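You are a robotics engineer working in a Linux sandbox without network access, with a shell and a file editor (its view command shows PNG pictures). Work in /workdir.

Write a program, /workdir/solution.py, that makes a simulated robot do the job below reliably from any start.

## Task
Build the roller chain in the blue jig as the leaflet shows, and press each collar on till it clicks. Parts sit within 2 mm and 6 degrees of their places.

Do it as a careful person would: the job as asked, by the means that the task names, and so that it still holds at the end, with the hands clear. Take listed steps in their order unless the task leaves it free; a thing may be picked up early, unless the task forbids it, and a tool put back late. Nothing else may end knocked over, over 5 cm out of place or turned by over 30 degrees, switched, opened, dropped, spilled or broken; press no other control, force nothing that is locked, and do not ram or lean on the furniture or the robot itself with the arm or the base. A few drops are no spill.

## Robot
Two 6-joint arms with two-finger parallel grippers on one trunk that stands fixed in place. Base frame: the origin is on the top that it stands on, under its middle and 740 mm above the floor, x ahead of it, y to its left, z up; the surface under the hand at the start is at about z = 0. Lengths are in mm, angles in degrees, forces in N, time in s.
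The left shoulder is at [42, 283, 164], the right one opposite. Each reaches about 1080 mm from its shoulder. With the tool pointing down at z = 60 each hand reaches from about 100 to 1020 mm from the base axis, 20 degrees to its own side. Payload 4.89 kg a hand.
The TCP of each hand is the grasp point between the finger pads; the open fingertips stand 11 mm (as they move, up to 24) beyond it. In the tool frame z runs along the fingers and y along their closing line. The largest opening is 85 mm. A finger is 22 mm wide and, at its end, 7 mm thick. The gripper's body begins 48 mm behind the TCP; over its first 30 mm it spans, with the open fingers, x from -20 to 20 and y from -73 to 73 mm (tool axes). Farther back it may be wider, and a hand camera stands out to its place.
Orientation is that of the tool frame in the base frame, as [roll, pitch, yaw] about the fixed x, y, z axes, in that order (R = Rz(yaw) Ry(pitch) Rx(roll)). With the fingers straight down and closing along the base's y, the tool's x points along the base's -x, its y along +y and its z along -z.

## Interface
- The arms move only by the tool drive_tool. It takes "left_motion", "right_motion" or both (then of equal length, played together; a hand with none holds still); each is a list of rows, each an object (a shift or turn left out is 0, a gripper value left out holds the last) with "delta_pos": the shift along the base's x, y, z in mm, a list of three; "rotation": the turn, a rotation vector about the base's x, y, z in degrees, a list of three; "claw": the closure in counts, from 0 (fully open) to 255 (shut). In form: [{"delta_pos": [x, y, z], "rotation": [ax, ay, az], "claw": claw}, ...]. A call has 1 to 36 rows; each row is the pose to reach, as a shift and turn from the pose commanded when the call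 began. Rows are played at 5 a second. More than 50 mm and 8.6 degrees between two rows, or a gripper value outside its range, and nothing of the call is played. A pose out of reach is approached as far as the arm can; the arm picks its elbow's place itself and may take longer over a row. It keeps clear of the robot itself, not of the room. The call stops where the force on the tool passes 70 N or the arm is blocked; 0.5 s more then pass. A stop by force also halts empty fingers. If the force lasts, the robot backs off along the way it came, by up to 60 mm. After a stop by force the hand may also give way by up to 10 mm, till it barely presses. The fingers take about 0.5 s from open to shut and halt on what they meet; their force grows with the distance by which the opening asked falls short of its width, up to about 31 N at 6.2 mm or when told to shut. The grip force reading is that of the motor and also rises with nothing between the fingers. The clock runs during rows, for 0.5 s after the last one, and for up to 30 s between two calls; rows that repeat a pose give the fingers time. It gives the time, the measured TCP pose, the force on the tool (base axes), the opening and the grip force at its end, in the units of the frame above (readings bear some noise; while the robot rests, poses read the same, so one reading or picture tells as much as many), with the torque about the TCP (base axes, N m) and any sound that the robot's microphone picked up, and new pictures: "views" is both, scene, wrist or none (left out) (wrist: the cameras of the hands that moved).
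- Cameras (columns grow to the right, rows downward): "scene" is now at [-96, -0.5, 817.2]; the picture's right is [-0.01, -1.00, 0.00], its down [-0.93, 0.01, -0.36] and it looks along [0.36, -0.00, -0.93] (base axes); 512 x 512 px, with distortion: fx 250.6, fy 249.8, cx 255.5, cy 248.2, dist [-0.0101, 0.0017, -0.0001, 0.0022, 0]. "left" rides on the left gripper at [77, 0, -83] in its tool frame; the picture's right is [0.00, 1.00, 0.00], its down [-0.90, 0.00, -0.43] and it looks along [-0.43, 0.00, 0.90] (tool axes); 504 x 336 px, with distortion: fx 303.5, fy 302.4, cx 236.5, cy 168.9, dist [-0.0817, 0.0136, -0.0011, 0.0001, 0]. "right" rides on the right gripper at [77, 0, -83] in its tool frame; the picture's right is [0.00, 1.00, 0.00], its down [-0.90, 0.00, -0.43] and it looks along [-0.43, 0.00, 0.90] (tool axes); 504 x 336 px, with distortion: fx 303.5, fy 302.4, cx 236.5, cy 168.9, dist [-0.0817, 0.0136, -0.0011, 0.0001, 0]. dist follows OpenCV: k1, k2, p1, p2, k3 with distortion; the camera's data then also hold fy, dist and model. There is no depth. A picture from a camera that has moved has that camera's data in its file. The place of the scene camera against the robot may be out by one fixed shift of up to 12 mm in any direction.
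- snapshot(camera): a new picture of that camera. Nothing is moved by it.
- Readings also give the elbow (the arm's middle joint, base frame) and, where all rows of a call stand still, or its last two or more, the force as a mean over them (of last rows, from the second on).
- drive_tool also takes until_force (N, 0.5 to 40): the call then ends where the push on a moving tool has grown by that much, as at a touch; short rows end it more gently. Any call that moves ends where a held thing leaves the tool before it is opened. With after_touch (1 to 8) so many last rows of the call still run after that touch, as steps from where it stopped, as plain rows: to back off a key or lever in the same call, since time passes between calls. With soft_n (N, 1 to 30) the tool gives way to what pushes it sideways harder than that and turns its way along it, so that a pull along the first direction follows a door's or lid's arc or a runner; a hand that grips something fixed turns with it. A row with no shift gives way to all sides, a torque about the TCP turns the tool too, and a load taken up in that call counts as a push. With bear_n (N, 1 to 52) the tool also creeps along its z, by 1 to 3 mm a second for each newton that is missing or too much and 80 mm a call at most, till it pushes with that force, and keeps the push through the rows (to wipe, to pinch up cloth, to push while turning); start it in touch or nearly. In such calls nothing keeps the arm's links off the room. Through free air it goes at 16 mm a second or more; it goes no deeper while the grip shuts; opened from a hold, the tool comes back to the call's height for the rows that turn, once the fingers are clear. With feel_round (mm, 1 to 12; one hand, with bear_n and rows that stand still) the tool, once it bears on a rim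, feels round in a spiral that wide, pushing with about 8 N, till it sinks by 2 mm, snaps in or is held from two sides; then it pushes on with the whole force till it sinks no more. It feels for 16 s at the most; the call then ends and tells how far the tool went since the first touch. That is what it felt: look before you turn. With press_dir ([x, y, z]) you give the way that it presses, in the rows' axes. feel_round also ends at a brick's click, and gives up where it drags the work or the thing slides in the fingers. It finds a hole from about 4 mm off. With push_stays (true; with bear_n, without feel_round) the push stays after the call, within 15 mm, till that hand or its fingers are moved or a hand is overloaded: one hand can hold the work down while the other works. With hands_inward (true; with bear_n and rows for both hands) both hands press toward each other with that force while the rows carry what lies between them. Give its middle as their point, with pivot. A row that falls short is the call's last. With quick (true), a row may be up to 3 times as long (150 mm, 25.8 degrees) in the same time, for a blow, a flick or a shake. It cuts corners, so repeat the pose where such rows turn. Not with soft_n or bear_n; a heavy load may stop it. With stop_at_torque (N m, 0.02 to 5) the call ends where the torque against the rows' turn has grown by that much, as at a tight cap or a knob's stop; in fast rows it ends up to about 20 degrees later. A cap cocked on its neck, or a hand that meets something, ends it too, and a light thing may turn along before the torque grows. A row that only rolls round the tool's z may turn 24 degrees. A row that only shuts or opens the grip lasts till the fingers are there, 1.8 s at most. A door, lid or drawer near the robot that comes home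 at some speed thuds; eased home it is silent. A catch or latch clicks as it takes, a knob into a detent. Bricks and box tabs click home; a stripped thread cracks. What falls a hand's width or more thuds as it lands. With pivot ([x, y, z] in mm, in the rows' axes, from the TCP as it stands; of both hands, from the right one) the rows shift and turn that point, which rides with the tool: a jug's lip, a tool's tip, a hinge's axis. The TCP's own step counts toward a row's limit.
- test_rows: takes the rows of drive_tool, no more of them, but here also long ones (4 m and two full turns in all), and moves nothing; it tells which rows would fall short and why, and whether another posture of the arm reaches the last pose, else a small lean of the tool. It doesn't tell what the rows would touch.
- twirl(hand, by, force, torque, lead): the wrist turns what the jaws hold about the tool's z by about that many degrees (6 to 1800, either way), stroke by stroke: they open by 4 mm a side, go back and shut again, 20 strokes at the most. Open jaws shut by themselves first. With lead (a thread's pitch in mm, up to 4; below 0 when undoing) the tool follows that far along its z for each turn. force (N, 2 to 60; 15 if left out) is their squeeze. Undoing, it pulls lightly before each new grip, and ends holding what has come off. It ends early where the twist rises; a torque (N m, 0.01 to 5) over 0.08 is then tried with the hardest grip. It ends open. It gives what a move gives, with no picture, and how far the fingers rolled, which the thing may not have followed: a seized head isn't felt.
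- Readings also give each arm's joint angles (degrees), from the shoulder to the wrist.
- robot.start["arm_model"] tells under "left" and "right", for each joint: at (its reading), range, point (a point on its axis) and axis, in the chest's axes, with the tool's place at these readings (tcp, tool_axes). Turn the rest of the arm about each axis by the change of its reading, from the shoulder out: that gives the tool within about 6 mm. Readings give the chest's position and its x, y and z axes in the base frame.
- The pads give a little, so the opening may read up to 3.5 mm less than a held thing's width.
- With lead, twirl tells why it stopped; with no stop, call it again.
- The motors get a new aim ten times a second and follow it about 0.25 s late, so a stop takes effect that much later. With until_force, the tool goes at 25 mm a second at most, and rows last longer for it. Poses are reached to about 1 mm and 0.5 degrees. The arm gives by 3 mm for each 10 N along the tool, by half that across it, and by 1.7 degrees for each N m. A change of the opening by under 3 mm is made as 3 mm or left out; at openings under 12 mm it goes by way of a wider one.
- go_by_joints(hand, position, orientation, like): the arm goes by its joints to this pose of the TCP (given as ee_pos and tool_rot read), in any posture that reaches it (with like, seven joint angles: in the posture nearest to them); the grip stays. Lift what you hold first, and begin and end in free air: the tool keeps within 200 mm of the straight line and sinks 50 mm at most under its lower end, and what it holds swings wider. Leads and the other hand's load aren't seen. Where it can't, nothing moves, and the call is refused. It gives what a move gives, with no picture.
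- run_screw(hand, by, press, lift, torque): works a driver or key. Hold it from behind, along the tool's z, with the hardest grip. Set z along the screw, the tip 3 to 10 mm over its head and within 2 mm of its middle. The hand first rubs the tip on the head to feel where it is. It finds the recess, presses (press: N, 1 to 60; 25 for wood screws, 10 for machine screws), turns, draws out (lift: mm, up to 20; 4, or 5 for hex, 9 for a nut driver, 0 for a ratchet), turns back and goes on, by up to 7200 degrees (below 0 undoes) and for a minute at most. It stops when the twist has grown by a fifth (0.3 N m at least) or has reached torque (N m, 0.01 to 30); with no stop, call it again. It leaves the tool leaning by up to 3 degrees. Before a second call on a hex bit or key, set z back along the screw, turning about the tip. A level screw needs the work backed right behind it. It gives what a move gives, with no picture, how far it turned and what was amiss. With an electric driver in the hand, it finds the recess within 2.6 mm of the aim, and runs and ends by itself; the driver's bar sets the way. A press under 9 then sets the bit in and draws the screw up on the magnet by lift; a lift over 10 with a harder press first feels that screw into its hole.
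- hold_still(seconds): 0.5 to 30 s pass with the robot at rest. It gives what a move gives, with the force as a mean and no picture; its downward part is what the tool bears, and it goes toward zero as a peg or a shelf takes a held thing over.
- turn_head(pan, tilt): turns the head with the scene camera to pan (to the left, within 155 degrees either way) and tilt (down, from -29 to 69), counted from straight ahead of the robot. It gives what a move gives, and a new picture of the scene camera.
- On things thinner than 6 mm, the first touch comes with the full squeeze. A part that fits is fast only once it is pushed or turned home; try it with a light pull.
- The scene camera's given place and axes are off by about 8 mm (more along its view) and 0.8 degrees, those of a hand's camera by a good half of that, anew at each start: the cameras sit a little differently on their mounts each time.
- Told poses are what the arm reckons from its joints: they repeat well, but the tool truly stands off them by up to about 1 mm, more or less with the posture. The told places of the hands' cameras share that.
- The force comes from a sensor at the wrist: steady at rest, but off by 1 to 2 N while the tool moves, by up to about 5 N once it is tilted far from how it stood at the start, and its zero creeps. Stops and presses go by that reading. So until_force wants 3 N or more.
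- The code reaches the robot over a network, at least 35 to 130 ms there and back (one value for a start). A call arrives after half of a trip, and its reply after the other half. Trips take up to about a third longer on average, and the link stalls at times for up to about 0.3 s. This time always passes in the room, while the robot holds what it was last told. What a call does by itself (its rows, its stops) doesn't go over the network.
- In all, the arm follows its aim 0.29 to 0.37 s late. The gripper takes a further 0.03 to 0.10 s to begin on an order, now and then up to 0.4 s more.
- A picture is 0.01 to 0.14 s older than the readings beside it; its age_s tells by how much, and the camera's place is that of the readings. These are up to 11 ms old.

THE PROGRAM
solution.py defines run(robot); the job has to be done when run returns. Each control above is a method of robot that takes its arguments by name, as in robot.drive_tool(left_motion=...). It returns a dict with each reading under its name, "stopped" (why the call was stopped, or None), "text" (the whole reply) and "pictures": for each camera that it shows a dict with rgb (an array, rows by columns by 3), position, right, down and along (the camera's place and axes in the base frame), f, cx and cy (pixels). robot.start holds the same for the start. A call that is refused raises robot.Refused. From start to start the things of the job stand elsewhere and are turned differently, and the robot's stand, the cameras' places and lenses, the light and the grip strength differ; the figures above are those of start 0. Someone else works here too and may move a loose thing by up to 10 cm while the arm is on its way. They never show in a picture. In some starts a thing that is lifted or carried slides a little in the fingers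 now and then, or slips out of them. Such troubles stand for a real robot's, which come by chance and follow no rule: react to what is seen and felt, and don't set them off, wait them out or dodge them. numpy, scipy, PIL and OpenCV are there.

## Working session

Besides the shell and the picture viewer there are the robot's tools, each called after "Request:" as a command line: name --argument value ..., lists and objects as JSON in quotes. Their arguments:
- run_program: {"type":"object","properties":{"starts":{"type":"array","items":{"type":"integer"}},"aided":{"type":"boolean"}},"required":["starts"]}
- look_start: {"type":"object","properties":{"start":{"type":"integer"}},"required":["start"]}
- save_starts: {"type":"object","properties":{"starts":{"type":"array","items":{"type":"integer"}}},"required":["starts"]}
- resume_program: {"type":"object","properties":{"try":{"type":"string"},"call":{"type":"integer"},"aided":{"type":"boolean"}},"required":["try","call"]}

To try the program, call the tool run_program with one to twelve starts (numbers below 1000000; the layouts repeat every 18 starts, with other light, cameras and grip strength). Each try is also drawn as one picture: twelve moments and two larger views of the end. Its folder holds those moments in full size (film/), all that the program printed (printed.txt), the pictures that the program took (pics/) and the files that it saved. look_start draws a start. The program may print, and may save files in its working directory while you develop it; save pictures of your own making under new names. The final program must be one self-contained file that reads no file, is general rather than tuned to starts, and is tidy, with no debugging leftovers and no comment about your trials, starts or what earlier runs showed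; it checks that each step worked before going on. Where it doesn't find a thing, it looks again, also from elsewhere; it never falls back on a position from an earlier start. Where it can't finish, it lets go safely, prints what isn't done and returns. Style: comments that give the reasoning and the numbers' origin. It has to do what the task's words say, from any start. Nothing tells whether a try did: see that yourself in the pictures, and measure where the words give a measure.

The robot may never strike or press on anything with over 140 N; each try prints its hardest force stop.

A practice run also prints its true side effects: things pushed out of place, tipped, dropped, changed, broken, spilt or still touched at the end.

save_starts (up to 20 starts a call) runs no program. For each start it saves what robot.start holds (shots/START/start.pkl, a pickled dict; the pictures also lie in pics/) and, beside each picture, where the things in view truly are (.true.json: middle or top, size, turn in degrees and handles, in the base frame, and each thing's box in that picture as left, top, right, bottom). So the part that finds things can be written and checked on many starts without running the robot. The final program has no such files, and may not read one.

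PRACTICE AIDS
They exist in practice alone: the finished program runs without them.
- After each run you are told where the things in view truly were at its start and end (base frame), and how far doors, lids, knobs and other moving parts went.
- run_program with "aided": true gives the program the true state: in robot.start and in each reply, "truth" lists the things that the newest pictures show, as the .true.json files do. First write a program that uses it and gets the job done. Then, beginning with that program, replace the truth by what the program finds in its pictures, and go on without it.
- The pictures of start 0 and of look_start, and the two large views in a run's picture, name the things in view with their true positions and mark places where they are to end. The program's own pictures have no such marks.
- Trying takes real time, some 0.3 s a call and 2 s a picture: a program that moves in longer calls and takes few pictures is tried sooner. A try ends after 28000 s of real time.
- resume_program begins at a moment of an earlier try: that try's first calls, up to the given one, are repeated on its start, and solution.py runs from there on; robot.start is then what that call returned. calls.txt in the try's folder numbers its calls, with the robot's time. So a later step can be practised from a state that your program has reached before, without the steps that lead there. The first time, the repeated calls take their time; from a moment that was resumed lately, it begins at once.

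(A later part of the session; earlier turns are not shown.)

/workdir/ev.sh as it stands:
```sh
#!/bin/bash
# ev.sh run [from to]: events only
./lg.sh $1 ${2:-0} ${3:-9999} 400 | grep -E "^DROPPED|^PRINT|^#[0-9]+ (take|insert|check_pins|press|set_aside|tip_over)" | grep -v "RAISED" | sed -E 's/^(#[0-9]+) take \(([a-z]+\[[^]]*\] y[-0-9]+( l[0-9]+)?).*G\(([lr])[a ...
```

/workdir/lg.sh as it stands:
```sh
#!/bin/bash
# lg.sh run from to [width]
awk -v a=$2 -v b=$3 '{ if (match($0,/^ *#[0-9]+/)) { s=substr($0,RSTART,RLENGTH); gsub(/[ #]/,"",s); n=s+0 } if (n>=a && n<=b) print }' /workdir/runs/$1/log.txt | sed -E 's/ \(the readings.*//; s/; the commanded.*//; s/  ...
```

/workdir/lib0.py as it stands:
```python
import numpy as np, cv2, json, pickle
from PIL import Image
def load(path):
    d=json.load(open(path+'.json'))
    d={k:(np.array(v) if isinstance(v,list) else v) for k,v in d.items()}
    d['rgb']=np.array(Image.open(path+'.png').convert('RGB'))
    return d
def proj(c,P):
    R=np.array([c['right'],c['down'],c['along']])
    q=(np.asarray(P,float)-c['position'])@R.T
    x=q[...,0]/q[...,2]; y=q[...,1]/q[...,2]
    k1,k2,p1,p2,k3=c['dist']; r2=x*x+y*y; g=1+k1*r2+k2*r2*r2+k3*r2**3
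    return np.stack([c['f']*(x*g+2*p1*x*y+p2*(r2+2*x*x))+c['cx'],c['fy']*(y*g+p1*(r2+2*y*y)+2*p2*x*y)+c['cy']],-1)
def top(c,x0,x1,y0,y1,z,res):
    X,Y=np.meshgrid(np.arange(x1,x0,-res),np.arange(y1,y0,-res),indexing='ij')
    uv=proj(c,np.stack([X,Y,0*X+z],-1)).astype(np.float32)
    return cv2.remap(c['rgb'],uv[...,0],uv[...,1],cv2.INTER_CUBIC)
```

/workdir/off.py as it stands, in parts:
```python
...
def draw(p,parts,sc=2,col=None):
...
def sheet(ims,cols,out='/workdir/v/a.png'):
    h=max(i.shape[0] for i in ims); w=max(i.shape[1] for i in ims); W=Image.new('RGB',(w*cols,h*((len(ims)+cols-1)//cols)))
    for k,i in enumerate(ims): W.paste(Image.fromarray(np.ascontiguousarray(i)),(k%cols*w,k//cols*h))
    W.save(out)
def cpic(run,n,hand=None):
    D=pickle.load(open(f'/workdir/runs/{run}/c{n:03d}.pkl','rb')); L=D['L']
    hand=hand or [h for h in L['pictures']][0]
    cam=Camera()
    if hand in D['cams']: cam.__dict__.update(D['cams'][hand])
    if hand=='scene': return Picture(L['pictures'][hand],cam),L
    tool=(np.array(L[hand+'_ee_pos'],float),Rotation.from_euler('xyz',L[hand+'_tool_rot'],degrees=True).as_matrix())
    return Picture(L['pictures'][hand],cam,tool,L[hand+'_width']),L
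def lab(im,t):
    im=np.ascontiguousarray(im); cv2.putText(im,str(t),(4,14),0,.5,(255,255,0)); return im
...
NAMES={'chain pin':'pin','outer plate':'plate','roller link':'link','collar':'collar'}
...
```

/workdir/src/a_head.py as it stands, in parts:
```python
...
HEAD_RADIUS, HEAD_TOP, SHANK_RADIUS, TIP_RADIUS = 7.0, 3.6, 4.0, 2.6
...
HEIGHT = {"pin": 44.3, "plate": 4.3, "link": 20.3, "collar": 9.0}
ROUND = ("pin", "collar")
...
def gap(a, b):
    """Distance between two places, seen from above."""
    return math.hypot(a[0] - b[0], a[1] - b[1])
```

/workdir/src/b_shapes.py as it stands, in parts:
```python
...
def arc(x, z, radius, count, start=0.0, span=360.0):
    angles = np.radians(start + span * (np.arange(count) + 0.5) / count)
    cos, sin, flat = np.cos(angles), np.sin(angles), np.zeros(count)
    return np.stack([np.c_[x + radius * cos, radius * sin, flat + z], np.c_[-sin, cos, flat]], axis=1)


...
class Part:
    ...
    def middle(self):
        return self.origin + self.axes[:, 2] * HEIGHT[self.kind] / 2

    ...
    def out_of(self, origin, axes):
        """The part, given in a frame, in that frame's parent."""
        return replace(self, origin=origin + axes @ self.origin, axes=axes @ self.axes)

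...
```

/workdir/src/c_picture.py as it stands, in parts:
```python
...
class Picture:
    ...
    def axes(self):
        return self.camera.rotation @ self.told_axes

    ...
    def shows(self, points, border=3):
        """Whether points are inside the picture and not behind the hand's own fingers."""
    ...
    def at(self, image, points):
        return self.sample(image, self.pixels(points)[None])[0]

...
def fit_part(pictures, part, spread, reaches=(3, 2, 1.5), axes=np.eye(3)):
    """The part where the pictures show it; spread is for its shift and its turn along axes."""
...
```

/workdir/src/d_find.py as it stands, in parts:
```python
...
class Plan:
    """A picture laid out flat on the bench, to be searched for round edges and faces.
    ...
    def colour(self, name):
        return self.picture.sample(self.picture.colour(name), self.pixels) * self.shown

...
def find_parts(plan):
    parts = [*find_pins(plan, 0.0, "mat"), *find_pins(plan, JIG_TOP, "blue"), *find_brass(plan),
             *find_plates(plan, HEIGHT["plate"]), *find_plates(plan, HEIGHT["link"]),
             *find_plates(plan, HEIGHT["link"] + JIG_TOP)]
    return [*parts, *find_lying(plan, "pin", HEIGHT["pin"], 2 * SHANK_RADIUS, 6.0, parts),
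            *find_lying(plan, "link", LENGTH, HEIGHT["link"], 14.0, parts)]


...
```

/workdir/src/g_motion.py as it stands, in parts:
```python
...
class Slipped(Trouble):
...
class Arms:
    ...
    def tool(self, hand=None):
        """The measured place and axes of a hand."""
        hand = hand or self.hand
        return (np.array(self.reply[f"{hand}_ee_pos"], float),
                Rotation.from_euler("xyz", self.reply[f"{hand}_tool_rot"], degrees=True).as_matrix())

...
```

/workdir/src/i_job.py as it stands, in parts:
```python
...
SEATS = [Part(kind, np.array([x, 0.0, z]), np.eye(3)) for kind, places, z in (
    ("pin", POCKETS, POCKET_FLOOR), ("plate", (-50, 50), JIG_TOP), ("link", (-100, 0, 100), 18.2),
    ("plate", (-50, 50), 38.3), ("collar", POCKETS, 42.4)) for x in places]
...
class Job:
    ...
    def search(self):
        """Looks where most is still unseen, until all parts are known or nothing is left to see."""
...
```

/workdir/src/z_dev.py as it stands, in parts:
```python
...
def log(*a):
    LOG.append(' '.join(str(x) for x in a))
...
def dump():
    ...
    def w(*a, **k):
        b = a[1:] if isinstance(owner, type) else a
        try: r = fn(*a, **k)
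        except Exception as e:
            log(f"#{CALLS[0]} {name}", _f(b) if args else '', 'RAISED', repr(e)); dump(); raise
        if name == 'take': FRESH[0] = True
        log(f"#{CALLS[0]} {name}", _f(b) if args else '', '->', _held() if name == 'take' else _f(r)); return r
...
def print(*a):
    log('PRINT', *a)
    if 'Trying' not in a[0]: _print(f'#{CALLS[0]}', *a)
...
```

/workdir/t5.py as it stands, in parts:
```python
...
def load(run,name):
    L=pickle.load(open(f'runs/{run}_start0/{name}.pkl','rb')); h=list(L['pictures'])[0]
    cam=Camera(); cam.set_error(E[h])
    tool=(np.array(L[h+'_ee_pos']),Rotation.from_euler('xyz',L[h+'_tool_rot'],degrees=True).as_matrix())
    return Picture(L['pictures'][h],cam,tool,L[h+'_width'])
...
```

```bash
cd /workdir; ./lg.sh 015_start36 170 184 230; echo; ./lg.sh 015_start44 126 152 230; echo; ./lg.sh 015_start50 138 152 230; echo; ./lg.sh 015_start46 165 186 230
```

```text
   #170 t451 l n11 [315.7, -286.9, 190.2] y103 w31.4   PIC
#170 look_at (plate[316.1, -286.8, 18.1] y-77 s0.99, G(left [316.1, -286.8, 39.8, 103.1, -0] o31 c1 E), 190) -> (pic, plate[316.7, -287.6, 18.2] y103 s1.00)
   #171 t455 l n5 [316.9, -287.4, 90.2] y103 w31.4   PIC
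#171 look_at (plate[316.7, -287.6, 18.2] y103 s1.00, G(left [316.7, -287.6, 39.8, 103, -0] o31 c0 E), 90.00) -> (pic, plate[316.6, -287.5, 18.2] y103 s1.00)
#171 measure  -> plate[316.6, -287.5, 18.2] y103 s1.00
   #172 t458 l n3 [316.9, -287.2, 59.1] y103 w31.4
   #173 t460 l n6 [316.7, -287.6, 39.7] y103 w31.4 F[-0.3, 0.6, 1.1]
   #174 t462 l n4 [316.9, -287.6, 40.3] y103 w18.5
#174 take (plate[316.1, -286.8, 18.1] y-77 s0.99, plate[-50, 0, 40.4] y0 s1.00) -> plate[-0, 0, 22.2] y-180 l180 s1.00 G(left [316.6, -287.5, 39.8, 103, -0] o31 c0 E)
   #175 t464 l n11 [299.9, -222, 92.2] y99 w0.0  TOUCH PIC stopped in row 6 (left hand): the held thing left the tool
#175 insert (plate[-50, 0, 40.4] y0 s1.00) RAISED Slipped('the part slipped out of the fingers')
PRINT Trying again, as the part slipped out of the fingers.
   #176 t465 l n3 [300, -222.1, 92.4] y99 w0.0
   #177 t467 l n5 [329.3, -219.8, 219.9] y90 w85.1   PIC
#177 check_pins () -> None
#177 handiest ((plate[369.5, -201.6, 2.2] y-148 s1.00, plate[273.8, -297.5, 18.2] y103 s1.00), plate[-50, 0, 40.4] y0 s1.00) -> plate[273.8, -297.5, 18.2] y103 s1.00
   #178 t471 l n5 [273.3, -297.4, 190] y103 w31.1   PIC
#178 look_at (plate[273.8, -297.5, 18.2] y103 s1.00, G(left [273.8, -297.5, 39.8, 103.1, -0] o31 c1 E), 190) -> (pic, plate[273.9, -297.2, 18.2] y103 s1.00)
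   #179 t475 l n5 [273.9, -297.5, 90.2] y103 w31.1   PIC
#179 look_at (plate[273.9, -297.2, 18.2] y103 s1.00, G(left [273.9, -297.2, 39.8, 103, -0] o31 c0 E), 90.00) -> (pic, plate[273.7, -297.1, 18.2] y103 s1.00)
#179 measure  -> plate[273.8, -297.1, 18.2] y103 s1.00
   #180 t479 l n3 [273.2, -297.2, 58.9] y103 w31.1
   #181 t480 l n6 [273.2, -296.7, 40.1] y103 w31.1 F[-0.6, 0.1, 0.8]
   #182 t482 l n4 [273.1, -296.7, 40.2] y103 w18.5
#182 take (plate[273.8, -297.5, 18.2] y103 s1.00, plate[-50, 0, 40.4] y0 s1.00) -> plate[0.6, 0, 22] y-180 l180 s1.00 G(left [273.8, -297.1, 39.8, 103, -0] o31 c0 E)
   #183 t485 l n11 [264.4, -90.1, 92.2] y90 w18.5   PIC
#183 has_slid () -> False
   #184 t486 l n3 [266.2, -89.4, 84.2] y90 w18.5

   #126 t347 l n11 [362.3, -296.8, 189.9] y-63 w31.7   PIC
#126 look_at (plate[362.4, -297.2, 18.1] y-63 s0.96, G(left [362.4, -297.2, 39.8, -62.7, 0] o31 c1 E), 190) -> (pic, plate[363.1, -299, 18.2] y-63 s0.96)
   #127 t351 l n5 [363.5, -298.5, 90.3] y-63 w31.7   PIC
#127 look_at (plate[363.1, -299, 18.2] y-63 s0.96, G(left [363.1, -299, 39.8, -62.8, -0] o31 c0 E), 90.00) -> (pic, plate[363.3, -298.7, 18.1] y117 s0.92)
#127 measure  -> plate[363.3, -298.8, 18.1] y117 s0.91
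   #128 t354 l n3 [363.2, -298.5, 59] y-63 w31.7
   #129 t356 l n6 [363.2, -298.5, 39.7] y-63 w31.7 F[-0.4, 0.2, 0.3]
   #130 t358 l n4 [363.2, -298.5, 39.8] y-63 w18.5
#130 take (plate[362.4, -297.2, 18.1] y-63 s0.96, plate[-50, 0, 40.4] y0 s1.00) -> plate[-0.3, 0, 21.6] y0 l180 s0.91 G(left [363.3, -298.8, 39.8, 297.2, 0] o31 c0 E)
   #131 t360 l n12 [293.4, -149.3, 91.5] y-82 w0.0  TOUCH PIC stopped in row 9 (left hand): the held thing left the tool
#131 insert (plate[-50, 0, 40.4] y0 s1.00) RAISED Slipped('the part slipped out of the fingers')
PRINT Trying again, as the part slipped out of the fingers.
   #132 t362 l n3 [293.5, -149.3, 91.5] y-82 w0.0
   #133 t364 l n5 [260.2, -155.9, 220.5] y-90 w85.2   PIC
#133 check_pins () -> None
#133 handiest ((plate[325.9, -199.3, 2.1] y61 s0.98, plate[245.6, -359, 18.1] y117 s0.97), plate[-50, 0, 40.4] y0 s1.00) -> plate[245.6, -359, 18.1] y117 s0.97
   #134 t368 l n7 [245.5, -358.5, 190.2] y-63 w31.2   PIC
#134 look_at (plate[245.6, -359, 18.1] y117 s0.97, G(left [245.6, -359, 39.8, 297, 0] o31 c1 E), 190) -> (pic, plate[246, -359.3, 18.1] y-63 s0.98)
   #135 t371 l n5 [246.5, -359.1, 90.3] y-63 w31.2   PIC
#135 look_at (plate[246, -359.3, 18.1] y-63 s0.98, G(left [246, -359.3, 39.8, -62.8, 0] o31 c0 E), 90.00) -> (pic, plate[245.8, -359.4, 18.1] y117 s0.92)
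#135 measure  -> plate[245.9, -359.4, 18.1] y117 s0.93
   #136 t375 l n3 [245.5, -359.2, 59.1] y-63 w31.2
   #137 t376 l n6 [246.3, -359.2, 39.4] y-63 w31.2 F[0.1, 0, 0.4]
   #138 t378 l n4 [246.3, -359.2, 39.5] y-63 w18.5
#138 take (plate[245.6, -359, 18.1] y117 s0.97, plate[-50, 0, 40.4] y0 s1.00) -> plate[-0, 0, 21.4] y0 l180 s0.93 G(left [245.9, -359.4, 39.8, 297.2, 0] o31 c0 E)
   #139 t380 l n13 [252.2, -277, 92.2] y-71 w0.0  TOUCH PIC stopped in row 6 (left hand): the held thing left the tool
#139 insert (plate[-50, 0, 40.4] y0 s1.00) RAISED Slipped('the part slipped out of the fingers')
PRINT Trying again, as the part slipped out of the fingers.
   #140 t381 l n3 [252.3, -277, 92.2] y-71 w0.0
   #141 t383 l n5 [259.5, -283.5, 220.2] y-90 w85.2   PIC
#141 handiest ((plate[245.5, -344.1, 18.2] y-67 s0.96, plate[325.9, -199.3, 2.1] y61 s0.98), plate[-50, 0, 40.4] y0 s1.00) -> plate[245.5, -344.1, 18.2] y-67 s0.96
   #142 t387 l n5 [245.3, -343.7, 189.5] y-66 w31.2   PIC
#142 look_at (plate[245.5, -344.1, 18.2] y-67 s0.96, G(left [245.5, -344.1, 39.8, -66.6, -0] o31 c1 E), 190) -> (pic, plate[245.7, -344.1, 18.2] y-67 s0.99)
   #143 t391 l n5 [245.3, -344, 89.6] y-66 w31.2   PIC
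#143 look_at (plate[245.7, -344.1, 18.2] y-67 s0.99, G(left [245.7, -344.1, 39.8, -66.6, -0] o31 c0 E), 90.00) -> (pic, plate[245.5, -344, 18.1] y113 s0.93)
#143 measure  -> plate[245.5, -344, 18.1] y113 s0.92
   #144 t395 l n3 [245.5, -344.3, 59.1] y-66 w31.2
   #145 t397 l n6 [245.3, -344.1, 39.5] y-66 w31.2 F[-0.2, 0.3, 0.9]
   #146 t399 l n4 [245.3, -344.2, 39.7] y-66 w18.5
#146 take (plate[245.5, -344.1, 18.2] y-67 s0.96, plate[-50, 0, 40.4] y0 s1.00) -> plate[0.1, 0, 21.6] y0 l180 s0.92 G(left [245.5, -344, 39.8, 293.4, 0] o31 c0 E)
   #147 t402 l n13 [264.7, -89, 91.2] y-90 w18.5   PIC
#147 has_slid () -> False
   #148 t403 l n3 [264.4, -89.1, 83.4] y-90 w18.5
   #149 t406 l n10 [264.6, -89.5, 61.9] y-90 w18.5 F[0.1, -0.1, 1.2] TOUCH
   #150 t408 l n4 [264.6, -89.5, 61.9] y-90 w31.2
   #151 t409 l n3 [264.5, -89.1, 89.8] y-90 w31.2
   #152 t410 l n3 [264.5, -89.1, 89.7] y-90 w31.2   PIC
#152 sits (plate[-50, 0, 40.4] y0 s1.00) -> True
#152 insert (plate[-50, 0, 40.4] y0 s1.00) -> None
#152 handiest ((plate[325.9, -199.3, 2.1] y61 s0.98), plate[50, 0, 40.4] y0 s1.00) -> plate[325.9, -199.3, 2.1] y61 s0.98

   #138 t398 l n11 [275.7, -319.4, 189.9] y-100 w31.2   PIC
#138 look_at (plate[276.3, -319.7, 18.2] y79 s0.98, G(left [276.3, -319.7, 39.8, 259.4, -0] o31 c1 E), 190) -> (pic, plate[276.4, -319.7, 18.2] y-100 s0.98)
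   #139 t402 l n5 [276, -319.8, 89.4] y-100 w31.2   PIC
#139 look_at (plate[276.4, -319.7, 18.2] y-100 s0.98, G(left [276.4, -319.7, 39.8, -100.5, -0] o31 c0 E), 90.00) -> (pic, plate[276.2, -319.5, 18.2] y80 s0.94)
#139 measure  -> plate[276.3, -319.6, 18.2] y80 s0.94
   #140 t406 l n3 [276.3, -318.9, 59.4] y-100 w31.2
   #141 t407 l n6 [276.2, -319.5, 40] y-100 w31.2 F[-0.2, 0, 0.7]
   #142 t409 l n4 [276.2, -319.5, 40.4] y-100 w18.3
#142 take (plate[276.3, -319.7, 18.2] y79 s0.98, plate[-50, 0, 40.4] y0 s1.00) -> plate[-0, 0, 22.3] y0 l180 s0.94 G(left [276.3, -319.6, 39.8, 259.5, -0] o31 c0 E)
   #143 t411 l n12 [275.1, -297.2, 92.4] y-99 w0.0  TOUCH PIC stopped in row 4 (left hand): the held thing left the tool
#143 insert (plate[-50, 0, 40.4] y0 s1.00) RAISED Slipped('the part slipped out of the fingers')
PRINT Trying again, as the part slipped out of the fingers.
   #144 t412 l n3 [275, -297.1, 92.4] y-99 w0.0
   #145 t414 l n5 [260.1, -284, 219.9] y-90 w85.0   PIC
#145 handiest ((plate[276.4, -318.9, 18.2] y-100 s1.00, plate[146.6, -295.4, 18.2] y-100 s0.97), plate[-50, 0, 40.4] y0 s1.00) -> plate[276.4, -318.9, 18.2] y-100 s1.00
   #146 t418 l n4 [276.2, -318.6, 189.8] y-100 w31.2   PIC
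#146 look_at (plate[276.4, -318.9, 18.2] y-100 s1.00, G(left [276.4, -318.9, 39.8, -100.5, -0] o31 c1 E), 190) -> (pic, plate[276.6, -318.9, 18.2] y-100 s0.98)
   #147 t421 l n5 [276.8, -319, 90] y-100 w31.2   PIC
#147 look_at (plate[276.6, -318.9, 18.2] y-100 s0.98, G(left [276.6, -318.9, 39.8, -100.4, -0] o31 c0 E), 90.00) -> (pic, plate[276.4, -318.8, 18.2] y80 s0.96)
#147 measure  -> plate[276.5, -318.9, 18.2] y80 s0.95
   #148 t425 l n3 [276.7, -318.8, 59.1] y-100 w31.2
   #149 t427 l n6 [276.7, -318.9, 39.6] y-100 w31.2 F[-0.1, -0.2, 0.3]
   #150 t428 l n4 [276.7, -318.9, 40.8] y-100 w18.3
#150 take (plate[276.4, -318.9, 18.2] y-100 s1.00, plate[-50, 0, 40.4] y0 s1.00) -> plate[0, 0, 22.6] y-0 l180 s0.95 G(left [276.5, -318.9, 39.8, 259.5, -0] o31 c0 E)
   #151 t432 l n12 [265.7, -89.9, 92.6] y-90 w18.3   PIC
#151 has_slid () -> False
   #152 t433 l n3 [265.8, -90, 84] y-90 w18.3

   #165 t433 l n11 [225.5, -427.7, 189.8] y-75 w31.2   PIC
#165 look_at (plate[225.8, -427.5, 18.2] y-75 s0.90, G(left [226.3, -429.4, 40.6, -74.6, 5] o31 c76 E), 190) -> (pic, plate[225.7, -428, 18.2] y105 s0.98)
   #166 t437 l n5 [245.4, -448.1, 90] y-75 w31.2   PIC
#166 look_at (plate[225.7, -428, 18.2] y105 s0.98, G(left [226.2, -429.9, 40.6, 285.3, 5] o31 c75 E), 90.00) -> (pic, plate[225.8, -427.5, 18.2] y-75 s0.96)
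#166 measure  -> plate[225.7, -427.6, 18.1] y-75 s0.94
   #167 t440 l n5 [226.3, -429.7, 60.1] y-75 w31.2
   #168 t442 l n6 [226.5, -429.7, 40.6] y-75 w31.2 F[0.7, 1.3, 0.9]
   #169 t444 l n4 [226.1, -429.8, 42.4] y-75 w18.5
#169 take (plate[225.8, -427.5, 18.2] y-75 s0.90, plate[-50, 0, 40.4] y0 s1.00) -> plate[0.2, 0, 24.4] y180 l175 s0.94 G(left [226.3, -429.5, 40.6, -74.8, 5] o31 c76 E)
   #170 t445 l n12 [226.4, -429.8, 91.2] y-75 w0.0  TOUCH PIC stopped in row 2 (left hand): the held thing left the tool
#170 insert (plate[-50, 0, 40.4] y0 s1.00) RAISED Slipped('the part slipped out of the fingers')
PRINT Trying again, as the part slipped out of the fingers.
   #171 t446 l n3 [226.4, -429.8, 91] y-75 w0.0
   #172 t448 l n6 [259.9, -379.9, 219.8] y-90 w85.3   PIC
#172 handiest ((plate[268.3, -416.6, 18.2] y-75 s0.98, plate[214.9, -431.6, 18.2] y98 s0.98), plate[-50, 0, 40.4] y0 s1.00) -> plate[268.3, -416.6, 18.2] y-75 s0.98
   #173 t452 l n4 [268.2, -417, 190.4] y-75 w31.2   PIC
#173 look_at (plate[268.3, -416.6, 18.2] y-75 s0.98, G(left [268.3, -416.6, 39.8, -74.7, -0] o31 c1 E), 190) -> (pic, plate[268.3, -416.3, 18.2] y105 s0.98)
   #174 t456 l n5 [268.2, -416.2, 89.8] y-75 w31.2   PIC
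#174 look_at (plate[268.3, -416.3, 18.2] y105 s0.98, G(left [268.3, -416.3, 39.8, 285.2, -0] o31 c0 E), 90.00) -> (pic, plate[268.1, -416.4, 18.2] y105 s0.95)
#174 measure  -> plate[268.2, -416.4, 18.2] y105 s0.96
   #175 t459 l n3 [267.6, -416.7, 59] y-75 w31.2
   #176 t461 l n6 [267.5, -416.5, 39.8] y-75 w31.2 F[0.7, 0.8, 1.4]
   #177 t462 l n4 [267.4, -416.7, 40.3] y-75 w18.5
#177 take (plate[268.3, -416.6, 18.2] y-75 s0.98, plate[-50, 0, 40.4] y0 s1.00) -> plate[0.2, 0, 22.1] y0 l180 s0.96 G(left [268.2, -416.4, 39.8, 285.3, -0] o31 c0 E)
   #178 t465 l n12 [265.1, -190.3, 92.5] y-90 w18.5   PIC
#178 has_slid () -> False
   #179 t467 l n3 [265.3, -190.6, 83.7] y-90 w18.5
   #180 t469 l n10 [265.3, -190.6, 62.3] y-90 w18.5 F[-1.2, 2, 5.8]
   #181 t471 l n4 [265.2, -190.6, 62.3] y-90 w31.2
   #182 t473 l n3 [265.2, -190.5, 88.4] y-90 w31.2
   #183 t474 l n3 [265, -190.4, 89.4] y-90 w31.2   PIC
#183 sits (plate[-50, 0, 40.4] y0 s1.00) -> True
#183 insert (plate[-50, 0, 40.4] y0 s1.00) -> None
#183 handiest ((plate[214.7, -431.4, 18.2] y-82 s0.93), plate[50, 0, 40.4] y0 s1.00) -> plate[214.7, -431.4, 18.2] y-82 s0.93
#183 take (plate[214.7, -431.4, 18.2] y-82 s0.00, plate[50, 0, 40.4] y0 s1.00) RAISED Trouble('there is no room to take the plate')
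PRINT Trying again, as there is no room to take the plate.
   #184 t475 l n3 [265, -190.4, 89.4] y-90 w31.2
#184 handiest ((plate[214.7, -431.4, 18.2] y-82 s0.00), plate[50, 0, 40.4] y0 s1.00) -> plate[214.7, -431.4, 18.2] y-82 s0.00
#184 take (plate[214.7, -431.4, 18.2] y-82 s0.00, plate[50, 0, 40.4] y0 s1.00) RAISED Trouble('there is no room to take the plate')
PRINT Trying again, as there is no room to take the plate.
   #185 t477 l n3 [265, -190.4, 89.4] y-90 w31.2
#185 handiest ((plate[214.7, -431.4, 18.2] y-82 s0.00), plate[50, 0, 40.4] y0 s1.00) -> plate[214.7, -431.4, 18.2] y-82 s0.00
#185 take (plate[214.7, -431.4, 18.2] y-82 s0.00, plate[50, 0, 40.4] y0 s1.00) RAISED Trouble('there is no room to take the plate')
PRINT Trying again, as there is no room to take the plate.
   #186 t478 l n3 [265, -190.4, 89.4] y-90 w31.2
#186 handiest ((plate[214.7, -431.4, 18.2] y-82 s0.00), plate[50, 0, 40.4] y0 s1.00) -> plate[214.7, -431.4, 18.2] y-82 s0.00
#186 take (plate[214.7, -431.4, 18.2] y-82 s0.00, plate[50, 0, 40.4] y0 s1.00) RAISED Trouble('there is no room to take the plate')
PRINT Trying again, as there is no room to take the plate.
```

```bash
cd /workdir; cat > t26.py <<'E'
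import glob,re
from collections import Counter
takes=Counter()
for f in sorted(glob.glob('runs/01[0-7]_*/log.txt')):
    last=None; prevw=''; L=open(f).read().split('\n'); out=[]
    for i,l in enumerate(L):
        m=re.match(r'#(\d+) take .* -> ([a-z]+)\[([^]]*)\].*G\((\w+) \[([^]]*)\]',l)
        if m: last=m; takes[m[2]]+=1; prevw=re.search(r' w([\d.]+)',L[i-1])[1]; t0=re.search(r' t(\d+)',L[i-1])[1]; nt=sum(1 for x in L[:i+1] if re.match(r'#\d+ take .* -> ',x))
        if l.startswith('DROPPED'): last=None
        if last and ('Slipped(' in l or 'has slid' in l and 'RAISED' in l) and ('insert' in l or 'set_aside' in l):
            mv=[x for x in L[max(0,i-3):i] if x.startswith('   #')][-1]
            out.append(f"  take#{nt} #{last[1]} {last[2]} held[{last[3]}] pitch{last[5].split(',')[-1]} w{prevw} t0={t0} | {mv.strip()[:95]} | {l[-45:]}"); last=None
    print(f.split('/')[1], len(out)); print('\n'.join(out)) if out else None
print(takes)
E
python3 t26.py
```

```text
010_start0 0
010_start11 0
010_start17 0
010_start7 0
011_start0 1
  take#2 #42 pin held[-3.8, 0.0, 26.2] pitch 50.0 w8.0 t0=153 | #43 t155 r n20 [396.7, 2.2, 115.2] y-88 w0.0  TOUCH  stopped in row 6 (right hand): the held th | lipped('the part slipped out of the fingers')
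011_start11 0
011_start17 0
011_start7 1
  take#2 #39 pin held[-3.1, 0.0, 26.0] pitch 50.0 w7.9 t0=143 | #40 t144 r n20 [408.7, -69.9, 115.0] y-114 w0.0  TOUCH  heard: thud stopped in row 6 (right han | lipped('the part slipped out of the fingers')
012_start37 1
  take#3 #47 pin held[0.3, 0.0, 26.7] pitch 0.0 w8.1 t0=162 | #49 t166 r n4 [264.7, -66.4, 67.7] y-90 w0.0  TOUCH  stopped in row 4 (right hand): the held th | lipped('the part slipped out of the fingers')
012_start38 0
012_start41 2
  take#15 #177 plate held[0.8, 0.0, 24.3] pitch -5.0 w18.4 t0=479 | #178 t480 l n14 [232.3, -397.3, 95.6] y-100 w0.0  TOUCH PIC stopped in row 3 (left hand): the h | lipped('the part slipped out of the fingers')
  take#17 #195 collar held[0.4, 0.0, 21.1] pitch 0.0 w16.8 t0=522 | #196 t524 l n10 [280.3, -192.9, 93.7] y-90 w0.0  TOUCH PIC stopped in row 8 (left hand): the he | lipped('the part slipped out of the fingers')
012_start42 3
  take#7 #94 plate held[0.0, 0.0, 22.1] pitch -0.0 w18.4 t0=263 | #95 t265 l n14 [268.8, -172.9, 92.2] y-92 w0.0  TOUCH PIC stopped in row 9 (left hand): the hel | lipped('the part slipped out of the fingers')
  take#9 #111 plate held[-0.2, 0.0, 21.5] pitch -0.0 w18.4 t0=309 | #112 t311 l n14 [199.2, -141.8, 91.5] y-52 w0.0  TOUCH PIC stopped in row 8 (left hand): the he | lipped('the part slipped out of the fingers')
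  take#10 #119 plate held[-0.1, 0.0, 22.1] pitch -0.0 w18.4 t0=328 | #120 t329 l n12 [185.1, -164.7, 92.5] y-43 w0.0  TOUCH PIC stopped in row 5 (left hand): the he | lipped('the part slipped out of the fingers')
012_start43 0
012_start47 0
012_start49 2
  take#1 #36 collar held[2.3, 0.0, 21.5] pitch -25.0 w18.2 t0=166 | #37 t169 r n20 [260.6, 101.3, 100.0] y16 w0.0  TOUCH  stopped in row 11 (right hand): the held  | lipped('the part slipped out of the fingers')
  take#16 #218 collar held[-0.2, 0.0, 21.0] pitch 0.0 w16.6 t0=647 | #219 t649 l n11 [267.7, 21.4, 93.1] y-150 w0.0  TOUCH PIC stopped in row 8 (left hand): the hel | lipped('the part slipped out of the fingers')
012_start53 0
013_start37 0
013_start41 0
013_start43 0
015_start36 2
  take#7 #114 link held[-0.3, 0.0, 21.0] pitch -0.0 w18.1 t0=300 | #115 t301 r n11 [199.3, -30.8, 99.3] y-56 w0.0  TOUCH PIC stopped in row 5 (right hand): the he | lipped('the part slipped out of the fingers')
  take#12 #174 plate held[-0.0, 0.0, 22.2] pitch -0.0 w18.5 t0=462 | #175 t464 l n11 [299.9, -222.0, 92.2] y99 w0.0  TOUCH PIC stopped in row 6 (left hand): the hel | lipped('the part slipped out of the fingers')
015_start39 0
015_start40 2
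  take#11 #150 plate held[0.5, 0.0, 24.7] pitch -5.0 w18.4 t0=436 | #151 t437 l n15 [157.2, -287.7, 96.9] y-92 w0.0  TOUCH PIC stopped in row 3 (left hand): the he | lipped('the part slipped out of the fingers')
  take#12 #158 plate held[0.4, 0.0, 24.6] pitch -5.0 w18.4 t0=456 | #159 t458 l n15 [149.6, -288.1, 97.3] y-90 w0.0  TOUCH PIC stopped in row 3 (left hand): the he | lipped('the part slipped out of the fingers')
015_start44 2
  take#10 #130 plate held[-0.3, 0.0, 21.6] pitch 0.0 w18.5 t0=358 | #131 t360 l n12 [293.4, -149.3, 91.5] y-82 w0.0  TOUCH PIC stopped in row 9 (left hand): the he | lipped('the part slipped out of the fingers')
  take#11 #138 plate held[-0.0, 0.0, 21.4] pitch 0.0 w18.5 t0=378 | #139 t380 l n13 [252.2, -277.0, 92.2] y-71 w0.0  TOUCH PIC stopped in row 6 (left hand): the he | lipped('the part slipped out of the fingers')
015_start45 0
015_start46 2
  take#10 #124 link held[0.5, 0.0, 21.2] pitch 0.0 w17.9 t0=328 | #127 t332 r n3 [264.7, -140.5, 90.0] y-90 w30.7   PIC |  RAISED Slipped("the link isn't on its seat")
  take#14 #169 plate held[0.2, 0.0, 24.4] pitch 5.0 w18.5 t0=444 | #170 t445 l n12 [226.4, -429.8, 91.2] y-75 w0.0  TOUCH PIC stopped in row 2 (left hand): the he | lipped('the part slipped out of the fingers')
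015_start48 0
015_start50 1
  take#11 #142 plate held[-0.0, 0.0, 22.3] pitch -0.0 w18.3 t0=409 | #143 t411 l n12 [275.1, -297.2, 92.4] y-99 w0.0  TOUCH PIC stopped in row 4 (left hand): the he | lipped('the part slipped out of the fingers')
015_start51 0
015_start52 0
016_start39 0
017_start54 1
  take#29 #350 collar held[-0.4, 0.0, 21.2] pitch 0.0 w16.3 t0=930 | #351 t933 l n11 [265.7, -14.7, 93.3] y-90 w16.3   PIC | Trouble('the collar has slid in the fingers')
017_start55 0
017_start56 0
017_start57 0
017_start58 0
017_start59 2
  take#7 #89 plate held[0.1, 0.0, 22.0] pitch -0.0 w18.4 t0=257 | #90 t259 r n13 [349.2, -395.7, 92.3] y81 w0.0  TOUCH PIC stopped in row 5 (right hand): the hel | lipped('the part slipped out of the fingers')
  take#31 #358 collar held[-0.3, 0.0, 20.5] pitch 0.0 w16.7 t0=998 | #361 t1003 l n3 [265.2, -64.7, 90.0] y30 w26.7   PIC | AISED Slipped("the collar isn't on its seat")
017_start60 0
017_start61 0
017_start64 0
017_start65 0
017_start67 0
017_start71 0
Counter({'pin': 167, 'collar': 152, 'plate': 152, 'link': 146})
```

```bash
cd /workdir; cat > t27.py <<'E'
from off import *
import re
rows=[]
for f in sorted(glob.glob('runs/01[57]_*/log.txt')):
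    run=f.split('/')[1]
    try: cal=pickle.load(open(f'runs/{run}/cal.pkl','rb'))
    except Exception: continue
    for l in open(f):
        m=re.match(r'#(\d+) sits \((\w+)\[([^]]*)\].* -> (\w+)',l)
        if not m: continue
        n=int(m[1]); mid=np.array(eval(m[3]))
        try: p,L=cpic(run,n)
        except Exception: continue
        hand=list(L['pictures'])[0]; jig=cal['jigs'][hand]
        for seat in SEATS:
            tg=seat.out_of(*jig)
            own=seat.kind==m[2] and np.linalg.norm(seat.middle-mid)<1
            if not own and not (seat.kind==m[2] and abs(seat.middle[2]-mid[2])<1 and gap(seat.middle,mid)<55): continue
            if not p.shows(tg.body).all() and not own: continue
            T=[t for t in L['truth'] if NAMES.get(t['name'])==seat.kind]
            d=min([np.linalg.norm(np.array(t['centre'])-tg.middle) for t in T],default=99)
            found=fit_part([p],tg,(1.5,1.5,0,0,0,0 if seat.kind in ROUND else 2),(4,3,2,1.5))
            def col(name,pts): 
                P=found.origin+pts@found.axes.T; s=p.shows(P); return float(p.at(p.colour(name),P)[s].mean()) if s.any() else -1
            k=seat.kind
            if k=='pin': c=(col('grey',arc(0,HEAD_TOP,5.6,24)[:,0]),col('grey',np.linspace((0,0,10),(0,0,43),12)),col('grey',arc(0,HEIGHT[k],1.2,8)[:,0]))
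            elif k=='collar': c=(col('brass',arc(0,9,6.5,24)[:,0]),col('grey',arc(0,9,6.5,24)[:,0]))
            else: c=(col('grey',np.linspace((-15,0,HEIGHT[k]),(15,0,HEIGHT[k]),12)),)
            rows.append((k,own,d<4,found.score,gap(found.origin,tg.origin),c,run,n,d))
pickle.dump(rows,open('sits.pkl','wb'))
for k in HEIGHT:
  for ok in (True,False):
    R=[r for r in rows if r[0]==k and r[2]==ok and (r[1] or not ok)]
    if not R: continue
    A=np.array([[r[3],r[4],*r[5]] for r in R])
    print(k,ok,len(R),'min',A.min(0),'p5',np.percentile(A,5,axis=0),'med',np.median(A,0),'max',A.max(0))
    if not ok:
        for r in R:
            if r[1]: print('    own',r[6],r[7],np.array([r[3],r[4],*r[5]]),round(r[8],1))
E
python3 t27.py
```

```text
pin True 127 min [0.87 0.04 0.75 0.18 1.  ] p5 [0.93 0.07 0.75 0.22 1.  ] med [0.98 0.33 0.78 0.37 1.  ] max [1.   0.86 0.86 0.61 1.  ]
pin False 85 min [0.34 0.11 0.   0.   0.  ] p5 [0.38 0.17 0.   0.   0.  ] med [0.46 0.77 0.   0.   0.  ] max [0.59 1.21 0.29 0.12 0.13]
    own 017_start54 36 [0.48 0.29 0.   0.   0.  ] 74.4
    own 017_start54 47 [0.46 0.2  0.   0.   0.  ] 24.5
    own 017_start54 67 [0.49 0.74 0.   0.   0.  ] 47.5
    own 017_start54 88 [0.55 0.11 0.   0.   0.  ] 74.4
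    own 017_start54 89 [0.45 0.23 0.   0.   0.  ] 74.4
    own 017_start54 108 [0.55 0.16 0.   0.   0.  ] 65.6
    own 017_start54 109 [0.53 0.16 0.   0.   0.  ] 65.6
    own 017_start61 46 [0.44 0.86 0.   0.   0.  ] 49.7
    own 017_start61 58 [0.45 0.77 0.29 0.12 0.  ] 27.0
    own 017_start64 70 [0.43 0.79 0.   0.   0.  ] 50.5
    own 017_start65 82 [0.45 1.1  0.   0.   0.  ] 49.8
plate True 75 min [0.83 0.06 0.93] p5 [0.85 0.1  0.96] med [0.89 0.42 1.  ] max [0.93 1.18 1.  ]
plate False 3 min [0.13 0.36 0.23] p5 [0.14 0.37 0.24] med [0.18 0.48 0.39] max [0.45 0.61 1.  ]
    own 017_start58 94 [0.13 0.48 0.39] 87.3
    own 017_start61 236 [0.45 0.61 1.  ] 24.5
    own 017_start64 142 [0.18 0.36 0.23] 125.6
link True 58 min [0.76 0.07 1.  ] p5 [0.77 0.12 1.  ] med [0.84 0.4  1.  ] max [0.98 1.57 1.  ]
link False 8 min [0.2  0.19 0.  ] p5 [0.22 0.28 0.15] med [0.33 0.52 0.45] max [0.35 1.16 0.54]
    own 015_start46 127 [0.33 0.53 0.52] 71.6
    own 017_start54 228 [0.35 1.16 0.54] 97.9
    own 017_start57 114 [0.2  0.78 0.  ] 72.5
    own 017_start57 328 [0.34 0.46 0.45] 100.3
    own 017_start57 444 [0.33 0.5  0.43] 85.7
    own 017_start60 108 [0.25 0.19 0.44] 74.3
    own 017_start60 128 [0.29 1.13 0.42] 74.3
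    own 017_start60 150 [0.33 0.5  0.49] 100.4
collar True 62 min [0.82 0.21 1.   0.  ] p5 [0.85 0.33 1.   0.  ] med [0.89 0.77 1.   0.  ] max [0.95 1.33 1.   0.  ]
collar False 69 min [0.2  0.12 0.   0.71] p5 [0.25 0.28 0.   0.79] med [0.32 0.89 0.   1.  ] max [0.58 1.88 0.   1.  ]
    own 017_start54 365 [0.58 1.3  0.   1.  ] 50.2
    own 017_start56 208 [0.48 1.06 0.   1.  ] 40.4
    own 017_start58 245 [0.29 0.99 0.   1.  ] 50.0
    own 017_start58 276 [0.46 1.21 0.   1.  ] 50.0
    own 017_start58 288 [0.42 1.36 0.   1.  ] 50.0
    own 017_start58 299 [0.36 1.15 0.   1.  ] 50.0
    own 017_start58 326 [0.39 1.34 0.   1.  ] 50.0
    own 017_start59 269 [0.29 0.8  0.   1.  ] 75.6
    own 017_start59 280 [0.3  0.63 0.   1.  ] 53.8
    own 017_start59 361 [0.3  1.07 0.   0.92] 39.8
    own 017_start67 270 [0.49 1.39 0.   1.  ] 50.0
    own 017_start67 281 [0.42 1.37 0.   1.  ] 50.0
```

```bash
cd /workdir; ./ev.sh 017_start64 | cut -c1-140 | tail -42; grep -E "^#[0-9]+ take .*RAISED" runs/017_start64/log.txt | cut -c1-75 | tail -32
```

```text
#248 IN link 100
  ! the plate isn't where it was.
#277 take plate[225.6, -426.8, 18.2] y105 l 285.3, -0 o31 c86 E
#283 IN plate -50
  ! the plate isn't where it was.
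      2   ! the collar isn't where it was.
  ! the plate isn't where it was.
  ! the pin isn't where it was.
  ! the collar isn't where it was.
  ! the plate isn't where it was.
      2   ! the collar isn't where it was.
  ! the plate isn't where it was.
      2   ! the collar isn't where it was.
  ! the plate isn't where it was.
  ! the collar isn't where it was.
  ! the plate isn't where it was.
      2   ! the collar isn't where it was.
  ! the plate isn't where it was.
      3   ! the collar isn't where it was.
#368 take plate[338.3, -364.2, 21.6] y-74 l12 l 284.1, -16.9 o31 c87 rough
DROPPED plate [([378, -282, 2], -74, 0)]
  ! the part slipped out of the fingers.
#372 check_pins
#377 take plate[377.7, -281.6, 2.2] y106 l 16.4, 0 o85 c103 rough
#381 set_aside
  ! the plate isn't where it was.
#395 take plate[419.7, -180.1, 2.2] y-73 l -73.6, -0 o31 c0 E
#401 IN plate 50
#406 take collar[180.9, -163.4, 8.5] y0 l 240, 0 o27.0 c0 E
#412 IN collar -75
#415 press
#420 take collar[353.5, -287.5, 8.5] y0 l 240, 0 o27.0 c0 E
#426 IN collar -25
#429 press
#434 take collar[166.3, 89.7, 8.5] y0 l 240, 0 o27.0 c0 E
#440 IN collar 25
#443 press
     10   ! the collar isn't where it was.
#475 take collar[394.5, -95.5, 8.5] y0 r 60, 0 o27.0 c0 E
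#481 IN collar 75
#484 press
PRINT 15 of 15 parts are in, and 4 of 4 collars clicked.
#284 take (plate[342.3, -367.3, 14.7] y104 l17 s0.91, plate[50.0, 0.0, 40.4
#298 take (collar[243.1, -169.8, 8.5] y0 l0 s1.00, None) RAISED Trouble("th
#300 take (collar[264.1, -91.2, 8.5] y0 l0 s1.00, None) RAISED Trouble("the
#303 take (plate[343.3, -366.3, 16.5] y-77 l15 s1.00, plate[50.0, 0.0, 40.4
#306 take (pin[263.1, -191.5, 5.5] y-5 l95 s0.77, None) RAISED Trouble("the
#308 take (collar[265.9, -96.4, 8.5] y0 l0 s1.00, None) RAISED Trouble("the
#310 take (plate[337.8, -364.3, 22.4] y-73 l11 s0.98, plate[50.0, 0.0, 40.4
#313 take (collar[252.6, -191.7, 8.5] y0 l0 s1.00, None) RAISED Trouble("th
#315 take (collar[263.1, -87.9, 8.5] y0 l0 s1.00, None) RAISED Trouble("the
#317 take (plate[343.2, -363.9, 20.6] y-77 l12 s0.98, plate[50.0, 0.0, 40.4
#321 take (collar[249.6, -172.1, 8.5] y0 l0 s0.92, None) RAISED Trouble("th
#323 take (collar[263.6, -84.8, 8.5] y0 l0 s1.00, None) RAISED Trouble("the
#325 take (plate[342.7, -366.6, 15.8] y103 l14 s1.00, plate[50.0, 0.0, 40.4
#328 take (collar[274.5, -187.0, 8.5] y0 l0 s1.00, None) RAISED Trouble("th
#330 take (plate[341.8, -367.1, 15.4] y105 l16 s0.98, plate[50.0, 0.0, 40.4
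#340 take (collar[250.1, -185.4, 8.5] y0 l0 s1.00, None) RAISED Trouble("th
#342 take (collar[260.4, -91.6, 8.5] y0 l0 s0.78, None) RAISED Trouble("the
#344 take (plate[336.4, -364.6, 22.8] y-72 l11 s0.98, plate[50.0, 0.0, 40.4
#358 take (collar[258.9, -201.1, 8.5] y0 l0 s1.00, None) RAISED Trouble("th
#360 take (collar[258.7, -164.2, 8.5] y0 l0 s1.00, None) RAISED Trouble("th
#362 take (collar[264.4, -91.2, 8.5] y0 l0 s1.00, None) RAISED Trouble("the
#382 take (plate[419.8, -180.3, 2.2] y-73 l0 s1.00, plate[50.0, 0.0, 40.4] 
#445 take (collar[281.9, 536.3, 8.5] y0 l0 s1.00, collar[75.0, 0.0, 46.9] y
#447 take (collar[285.1, 445.9, 8.5] y0 l0 s1.00, collar[75.0, 0.0, 46.9] y
#450 take (collar[256.2, 504.9, 8.5] y0 l0 s1.00, collar[75.0, 0.0, 46.9] y
#457 take (collar[260.2, 412.3, 8.5] y0 l0 s1.00, collar[75.0, 0.0, 46.9] y
#459 take (collar[288.1, 291.6, 8.5] y0 l0 s1.00, collar[75.0, 0.0, 46.9] y
#461 take (collar[272.4, 247.5, 8.5] y0 l0 s1.00, collar[75.0, 0.0, 46.9] y
#463 take (collar[244.1, 245.6, 8.5] y0 l0 s1.00, collar[75.0, 0.0, 46.9] y
#465 take (collar[250.1, 136.8, 8.5] y0 l0 s1.00, collar[75.0, 0.0, 46.9] y
#467 take (collar[249.3, 73.1, 8.5] y0 l0 s1.00, collar[75.0, 0.0, 46.9] y0
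#469 take (collar[277.8, 76.6, 8.5] y0 l0 s1.00, collar[75.0, 0.0, 46.9] y0
```

```bash
cd /workdir; ./lg.sh 017_start64 443 451 200 | grep -v "^   " | cut -c1-260; cat > t28.py <<'E'
from off import *
ims=[]
for n in map(int,sys.argv[2].split(',')):
    p,L=cpic(sys.argv[1],n); parts=[q for q in find_parts(Plan(p)) if q.score>.6]
    print(n,p.tool[0].round(),[(q.kind,q.middle.round().tolist(),round(q.lean),round(q.score,2)) for q in parts])
    ims.append(lab(draw(p,parts,1),n))
sheet(ims,3)
E
python3 t28.py 017_start64 283,284,297,302,303,444
```

```text
#443 press (collar[25, 0, 46.9] y0 s1.00) -> None
#443 handiest ((collar[250.1, 136.8, 8.5] y0 s1.00, collar[249.3, 73.1, 8.5] y0 s1.00, collar[365.2, 73.1, 8.5] y0 s1.00, collar[277.6, 120.1, 8.5] y0 s0.95, collar[248.6, 110.7, 8.5] y0 s0.90, collar
#444 look_at (collar[281.9, 536.3, 8.5] y0 s1.00, G(left [284.2, 544.9, 31.4, 255, -8] o25.0 c96 rough), 190) -> (pic, collar[272.4, 550.4, 8.5] y0 s1.00)
#445 look_at (collar[272.4, 550.4, 8.5] y0 s1.00, G(left [272.4, 559.2, 31.4, 270, -8] o25.0 c96 rough), 90.00) -> (pic, None)
#445 measure  -> collar[271.5, 553.9, 16.5] y0 s0.43
#445 take (collar[281.9, 536.3, 8.5] y0 s1.00, collar[75, 0, 46.9] y0 s1.00) RAISED Trouble("the collar isn't where it was")
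PRINT Trying again, as the collar isn't where it was.
#446 handiest ((collar[250.1, 136.8, 8.5] y0 s1.00, collar[249.3, 73.1, 8.5] y0 s1.00, collar[365.2, 73.1, 8.5] y0 s1.00, collar[277.6, 120.1, 8.5] y0 s0.95, collar[394.5, -95.5, 8.5] y0 s0.80, collar
#447 look_at (collar[285.1, 445.9, 8.5] y0 s1.00, G(left [293.9, 445.9, 31.4, 0, 8] o25.0 c99 rough), 190) -> (pic, None)
#447 take (collar[285.1, 445.9, 8.5] y0 s1.00, collar[75, 0, 46.9] y0 s1.00) RAISED Trouble("the collar isn't where it was")
PRINT Trying again, as the collar isn't where it was.
#448 handiest ((collar[250.1, 136.8, 8.5] y0 s1.00, collar[249.3, 73.1, 8.5] y0 s1.00, collar[365.2, 73.1, 8.5] y0 s1.00, collar[277.6, 120.1, 8.5] y0 s0.95, collar[394.5, -95.5, 8.5] y0 s0.80, collar
#449 look_at (collar[256.2, 504.9, 8.5] y0 s1.00, G(left [260.4, 504.9, 32.1, 0, 15] o25.0 c103 rough), 190) -> (pic, collar[262.8, 528.4, 8.5] y0 s1.00)
#450 look_at (collar[262.8, 528.4, 8.5] y0 s1.00, G(left [271.6, 528.4, 31.4, 0, 8] o25.0 c96 rough), 90.00) -> (pic, None)
#450 measure  -> collar[262.6, 529, 16.5] y0 s0.28
#450 take (collar[256.2, 504.9, 8.5] y0 s1.00, collar[75, 0, 46.9] y0 s1.00) RAISED Trouble("the collar isn't where it was")
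PRINT Trying again, as the collar isn't where it was.
#451 handiest ((collar[288.1, 291.6, 8.5] y0 s1.00, collar[250.1, 136.8, 8.5] y0 s1.00, collar[249.3, 73.1, 8.5] y0 s1.00, collar[365.2, 73.1, 8.5] y0 s1.00, collar[277.6, 120.1, 8.5] y0 s0.95, collar
283 [ 266. -190.   90.] [('collar', [183.0, -163.0, 8.0], 0, 1.0), ('link', [266.0, -245.0, 24.0], 0, 0.69), ('link', [265.0, -140.0, 31.0], 8, 0.71)]
284 [ 343. -368.  190.] [('collar', [357.0, -293.0, 8.0], 0, 1.0), ('collar', [256.0, -194.0, 8.0], 0, 1.0), ('collar', [339.0, -357.0, 8.0], 0, 1.0), ('collar', [343.0, -379.0, 8.0], 0, 0.98)]
297 [ 461. -260.  220.] [('collar', [359.0, -290.0, 8.0], 0, 1.0), ('collar', [185.0, -165.0, 8.0], 0, 1.0), ('collar', [397.0, -97.0, 8.0], 0, 0.86), ('plate', [343.0, -366.0, 16.0], 15, 1.0), ('plate', [353.0, -358.0, 32.0], 0, 0.8), ('plate', [258.0, -188.0, 32.0], 0, 0.75)]Traceback (most recent call last):
  File "/workdir/t28.py", line 4, in <module>
    p,L=cpic(sys.argv[1],n); parts=[q for q in find_parts(Plan(p)) if q.score>.6]
        ~~~~^^^^^^^^^^^^^^^
  File "/workdir/off.py", line 27, in cpic
    D=pickle.load(open(f'/workdir/runs/{run}/c{n:03d}.pkl','rb')); L=D['L']
                  ~~~~^^^^^^^^^^^^^^^^^^^^^^^^^^^^^^^^^^^^^^^^^^
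FileNotFoundError: [Errno 2] No such file or directory: '/workdir/runs/017_start64/c302.pkl'
```

```bash
cd /workdir; ls runs/017_start64/c30*.pkl runs/017_start64/c44*.pkl | tr '\n' ' '; python3 t28.py 017_start64 284,297,301,303,444,447 | cut -c1-400
```

```text
runs/017_start64/c300.pkl runs/017_start64/c303.pkl runs/017_start64/c305.pkl runs/017_start64/c306.pkl runs/017_start64/c308.pkl runs/017_start64/c440.pkl runs/017_start64/c444.pkl runs/017_start64/c445.pkl runs/017_start64/c447.pkl runs/017_start64/c449.pkl 284 [ 343. -368.  190.] [('collar', [357.0, -293.0, 8.0], 0, 1.0), ('collar', [256.0, -194.0, 8.0], 0, 1.0), ('collar', [339.0, -357.0, 8.0], 0, 1.0), ('collar', [343.0, -379.0, 8.0], 0, 0.98)]
297 [ 461. -260.  220.] [('collar', [359.0, -290.0, 8.0], 0, 1.0), ('collar', [185.0, -165.0, 8.0], 0, 1.0), ('collar', [397.0, -97.0, 8.0], 0, 0.86), ('plate', [343.0, -366.0, 16.0], 15, 1.0), ('plate', [353.0, -358.0, 32.0], 0, 0.8), ('plate', [258.0, -188.0, 32.0], 0, 0.75)]Traceback (most recent call last):
  File "/workdir/t28.py", line 4, in <module>
    p,L=cpic(sys.argv[1],n); parts=[q for q in find_parts(Plan(p)) if q.score>.6]
        ~~~~^^^^^^^^^^^^^^^
  File "/workdir/off.py", line 27, in cpic
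    D=pickle.load(open(f'/workdir/runs/{run}/c{n:03d}.pkl','rb')); L=D['L']
                  ~~~~^^^^^^^^^^^^^^^^^^^^^^^^^^^^^^^^^^^^^^^^^^
FileNotFoundError: [Errno 2] No such file or directory: '/workdir/runs/017_start64/c301.pkl'
```

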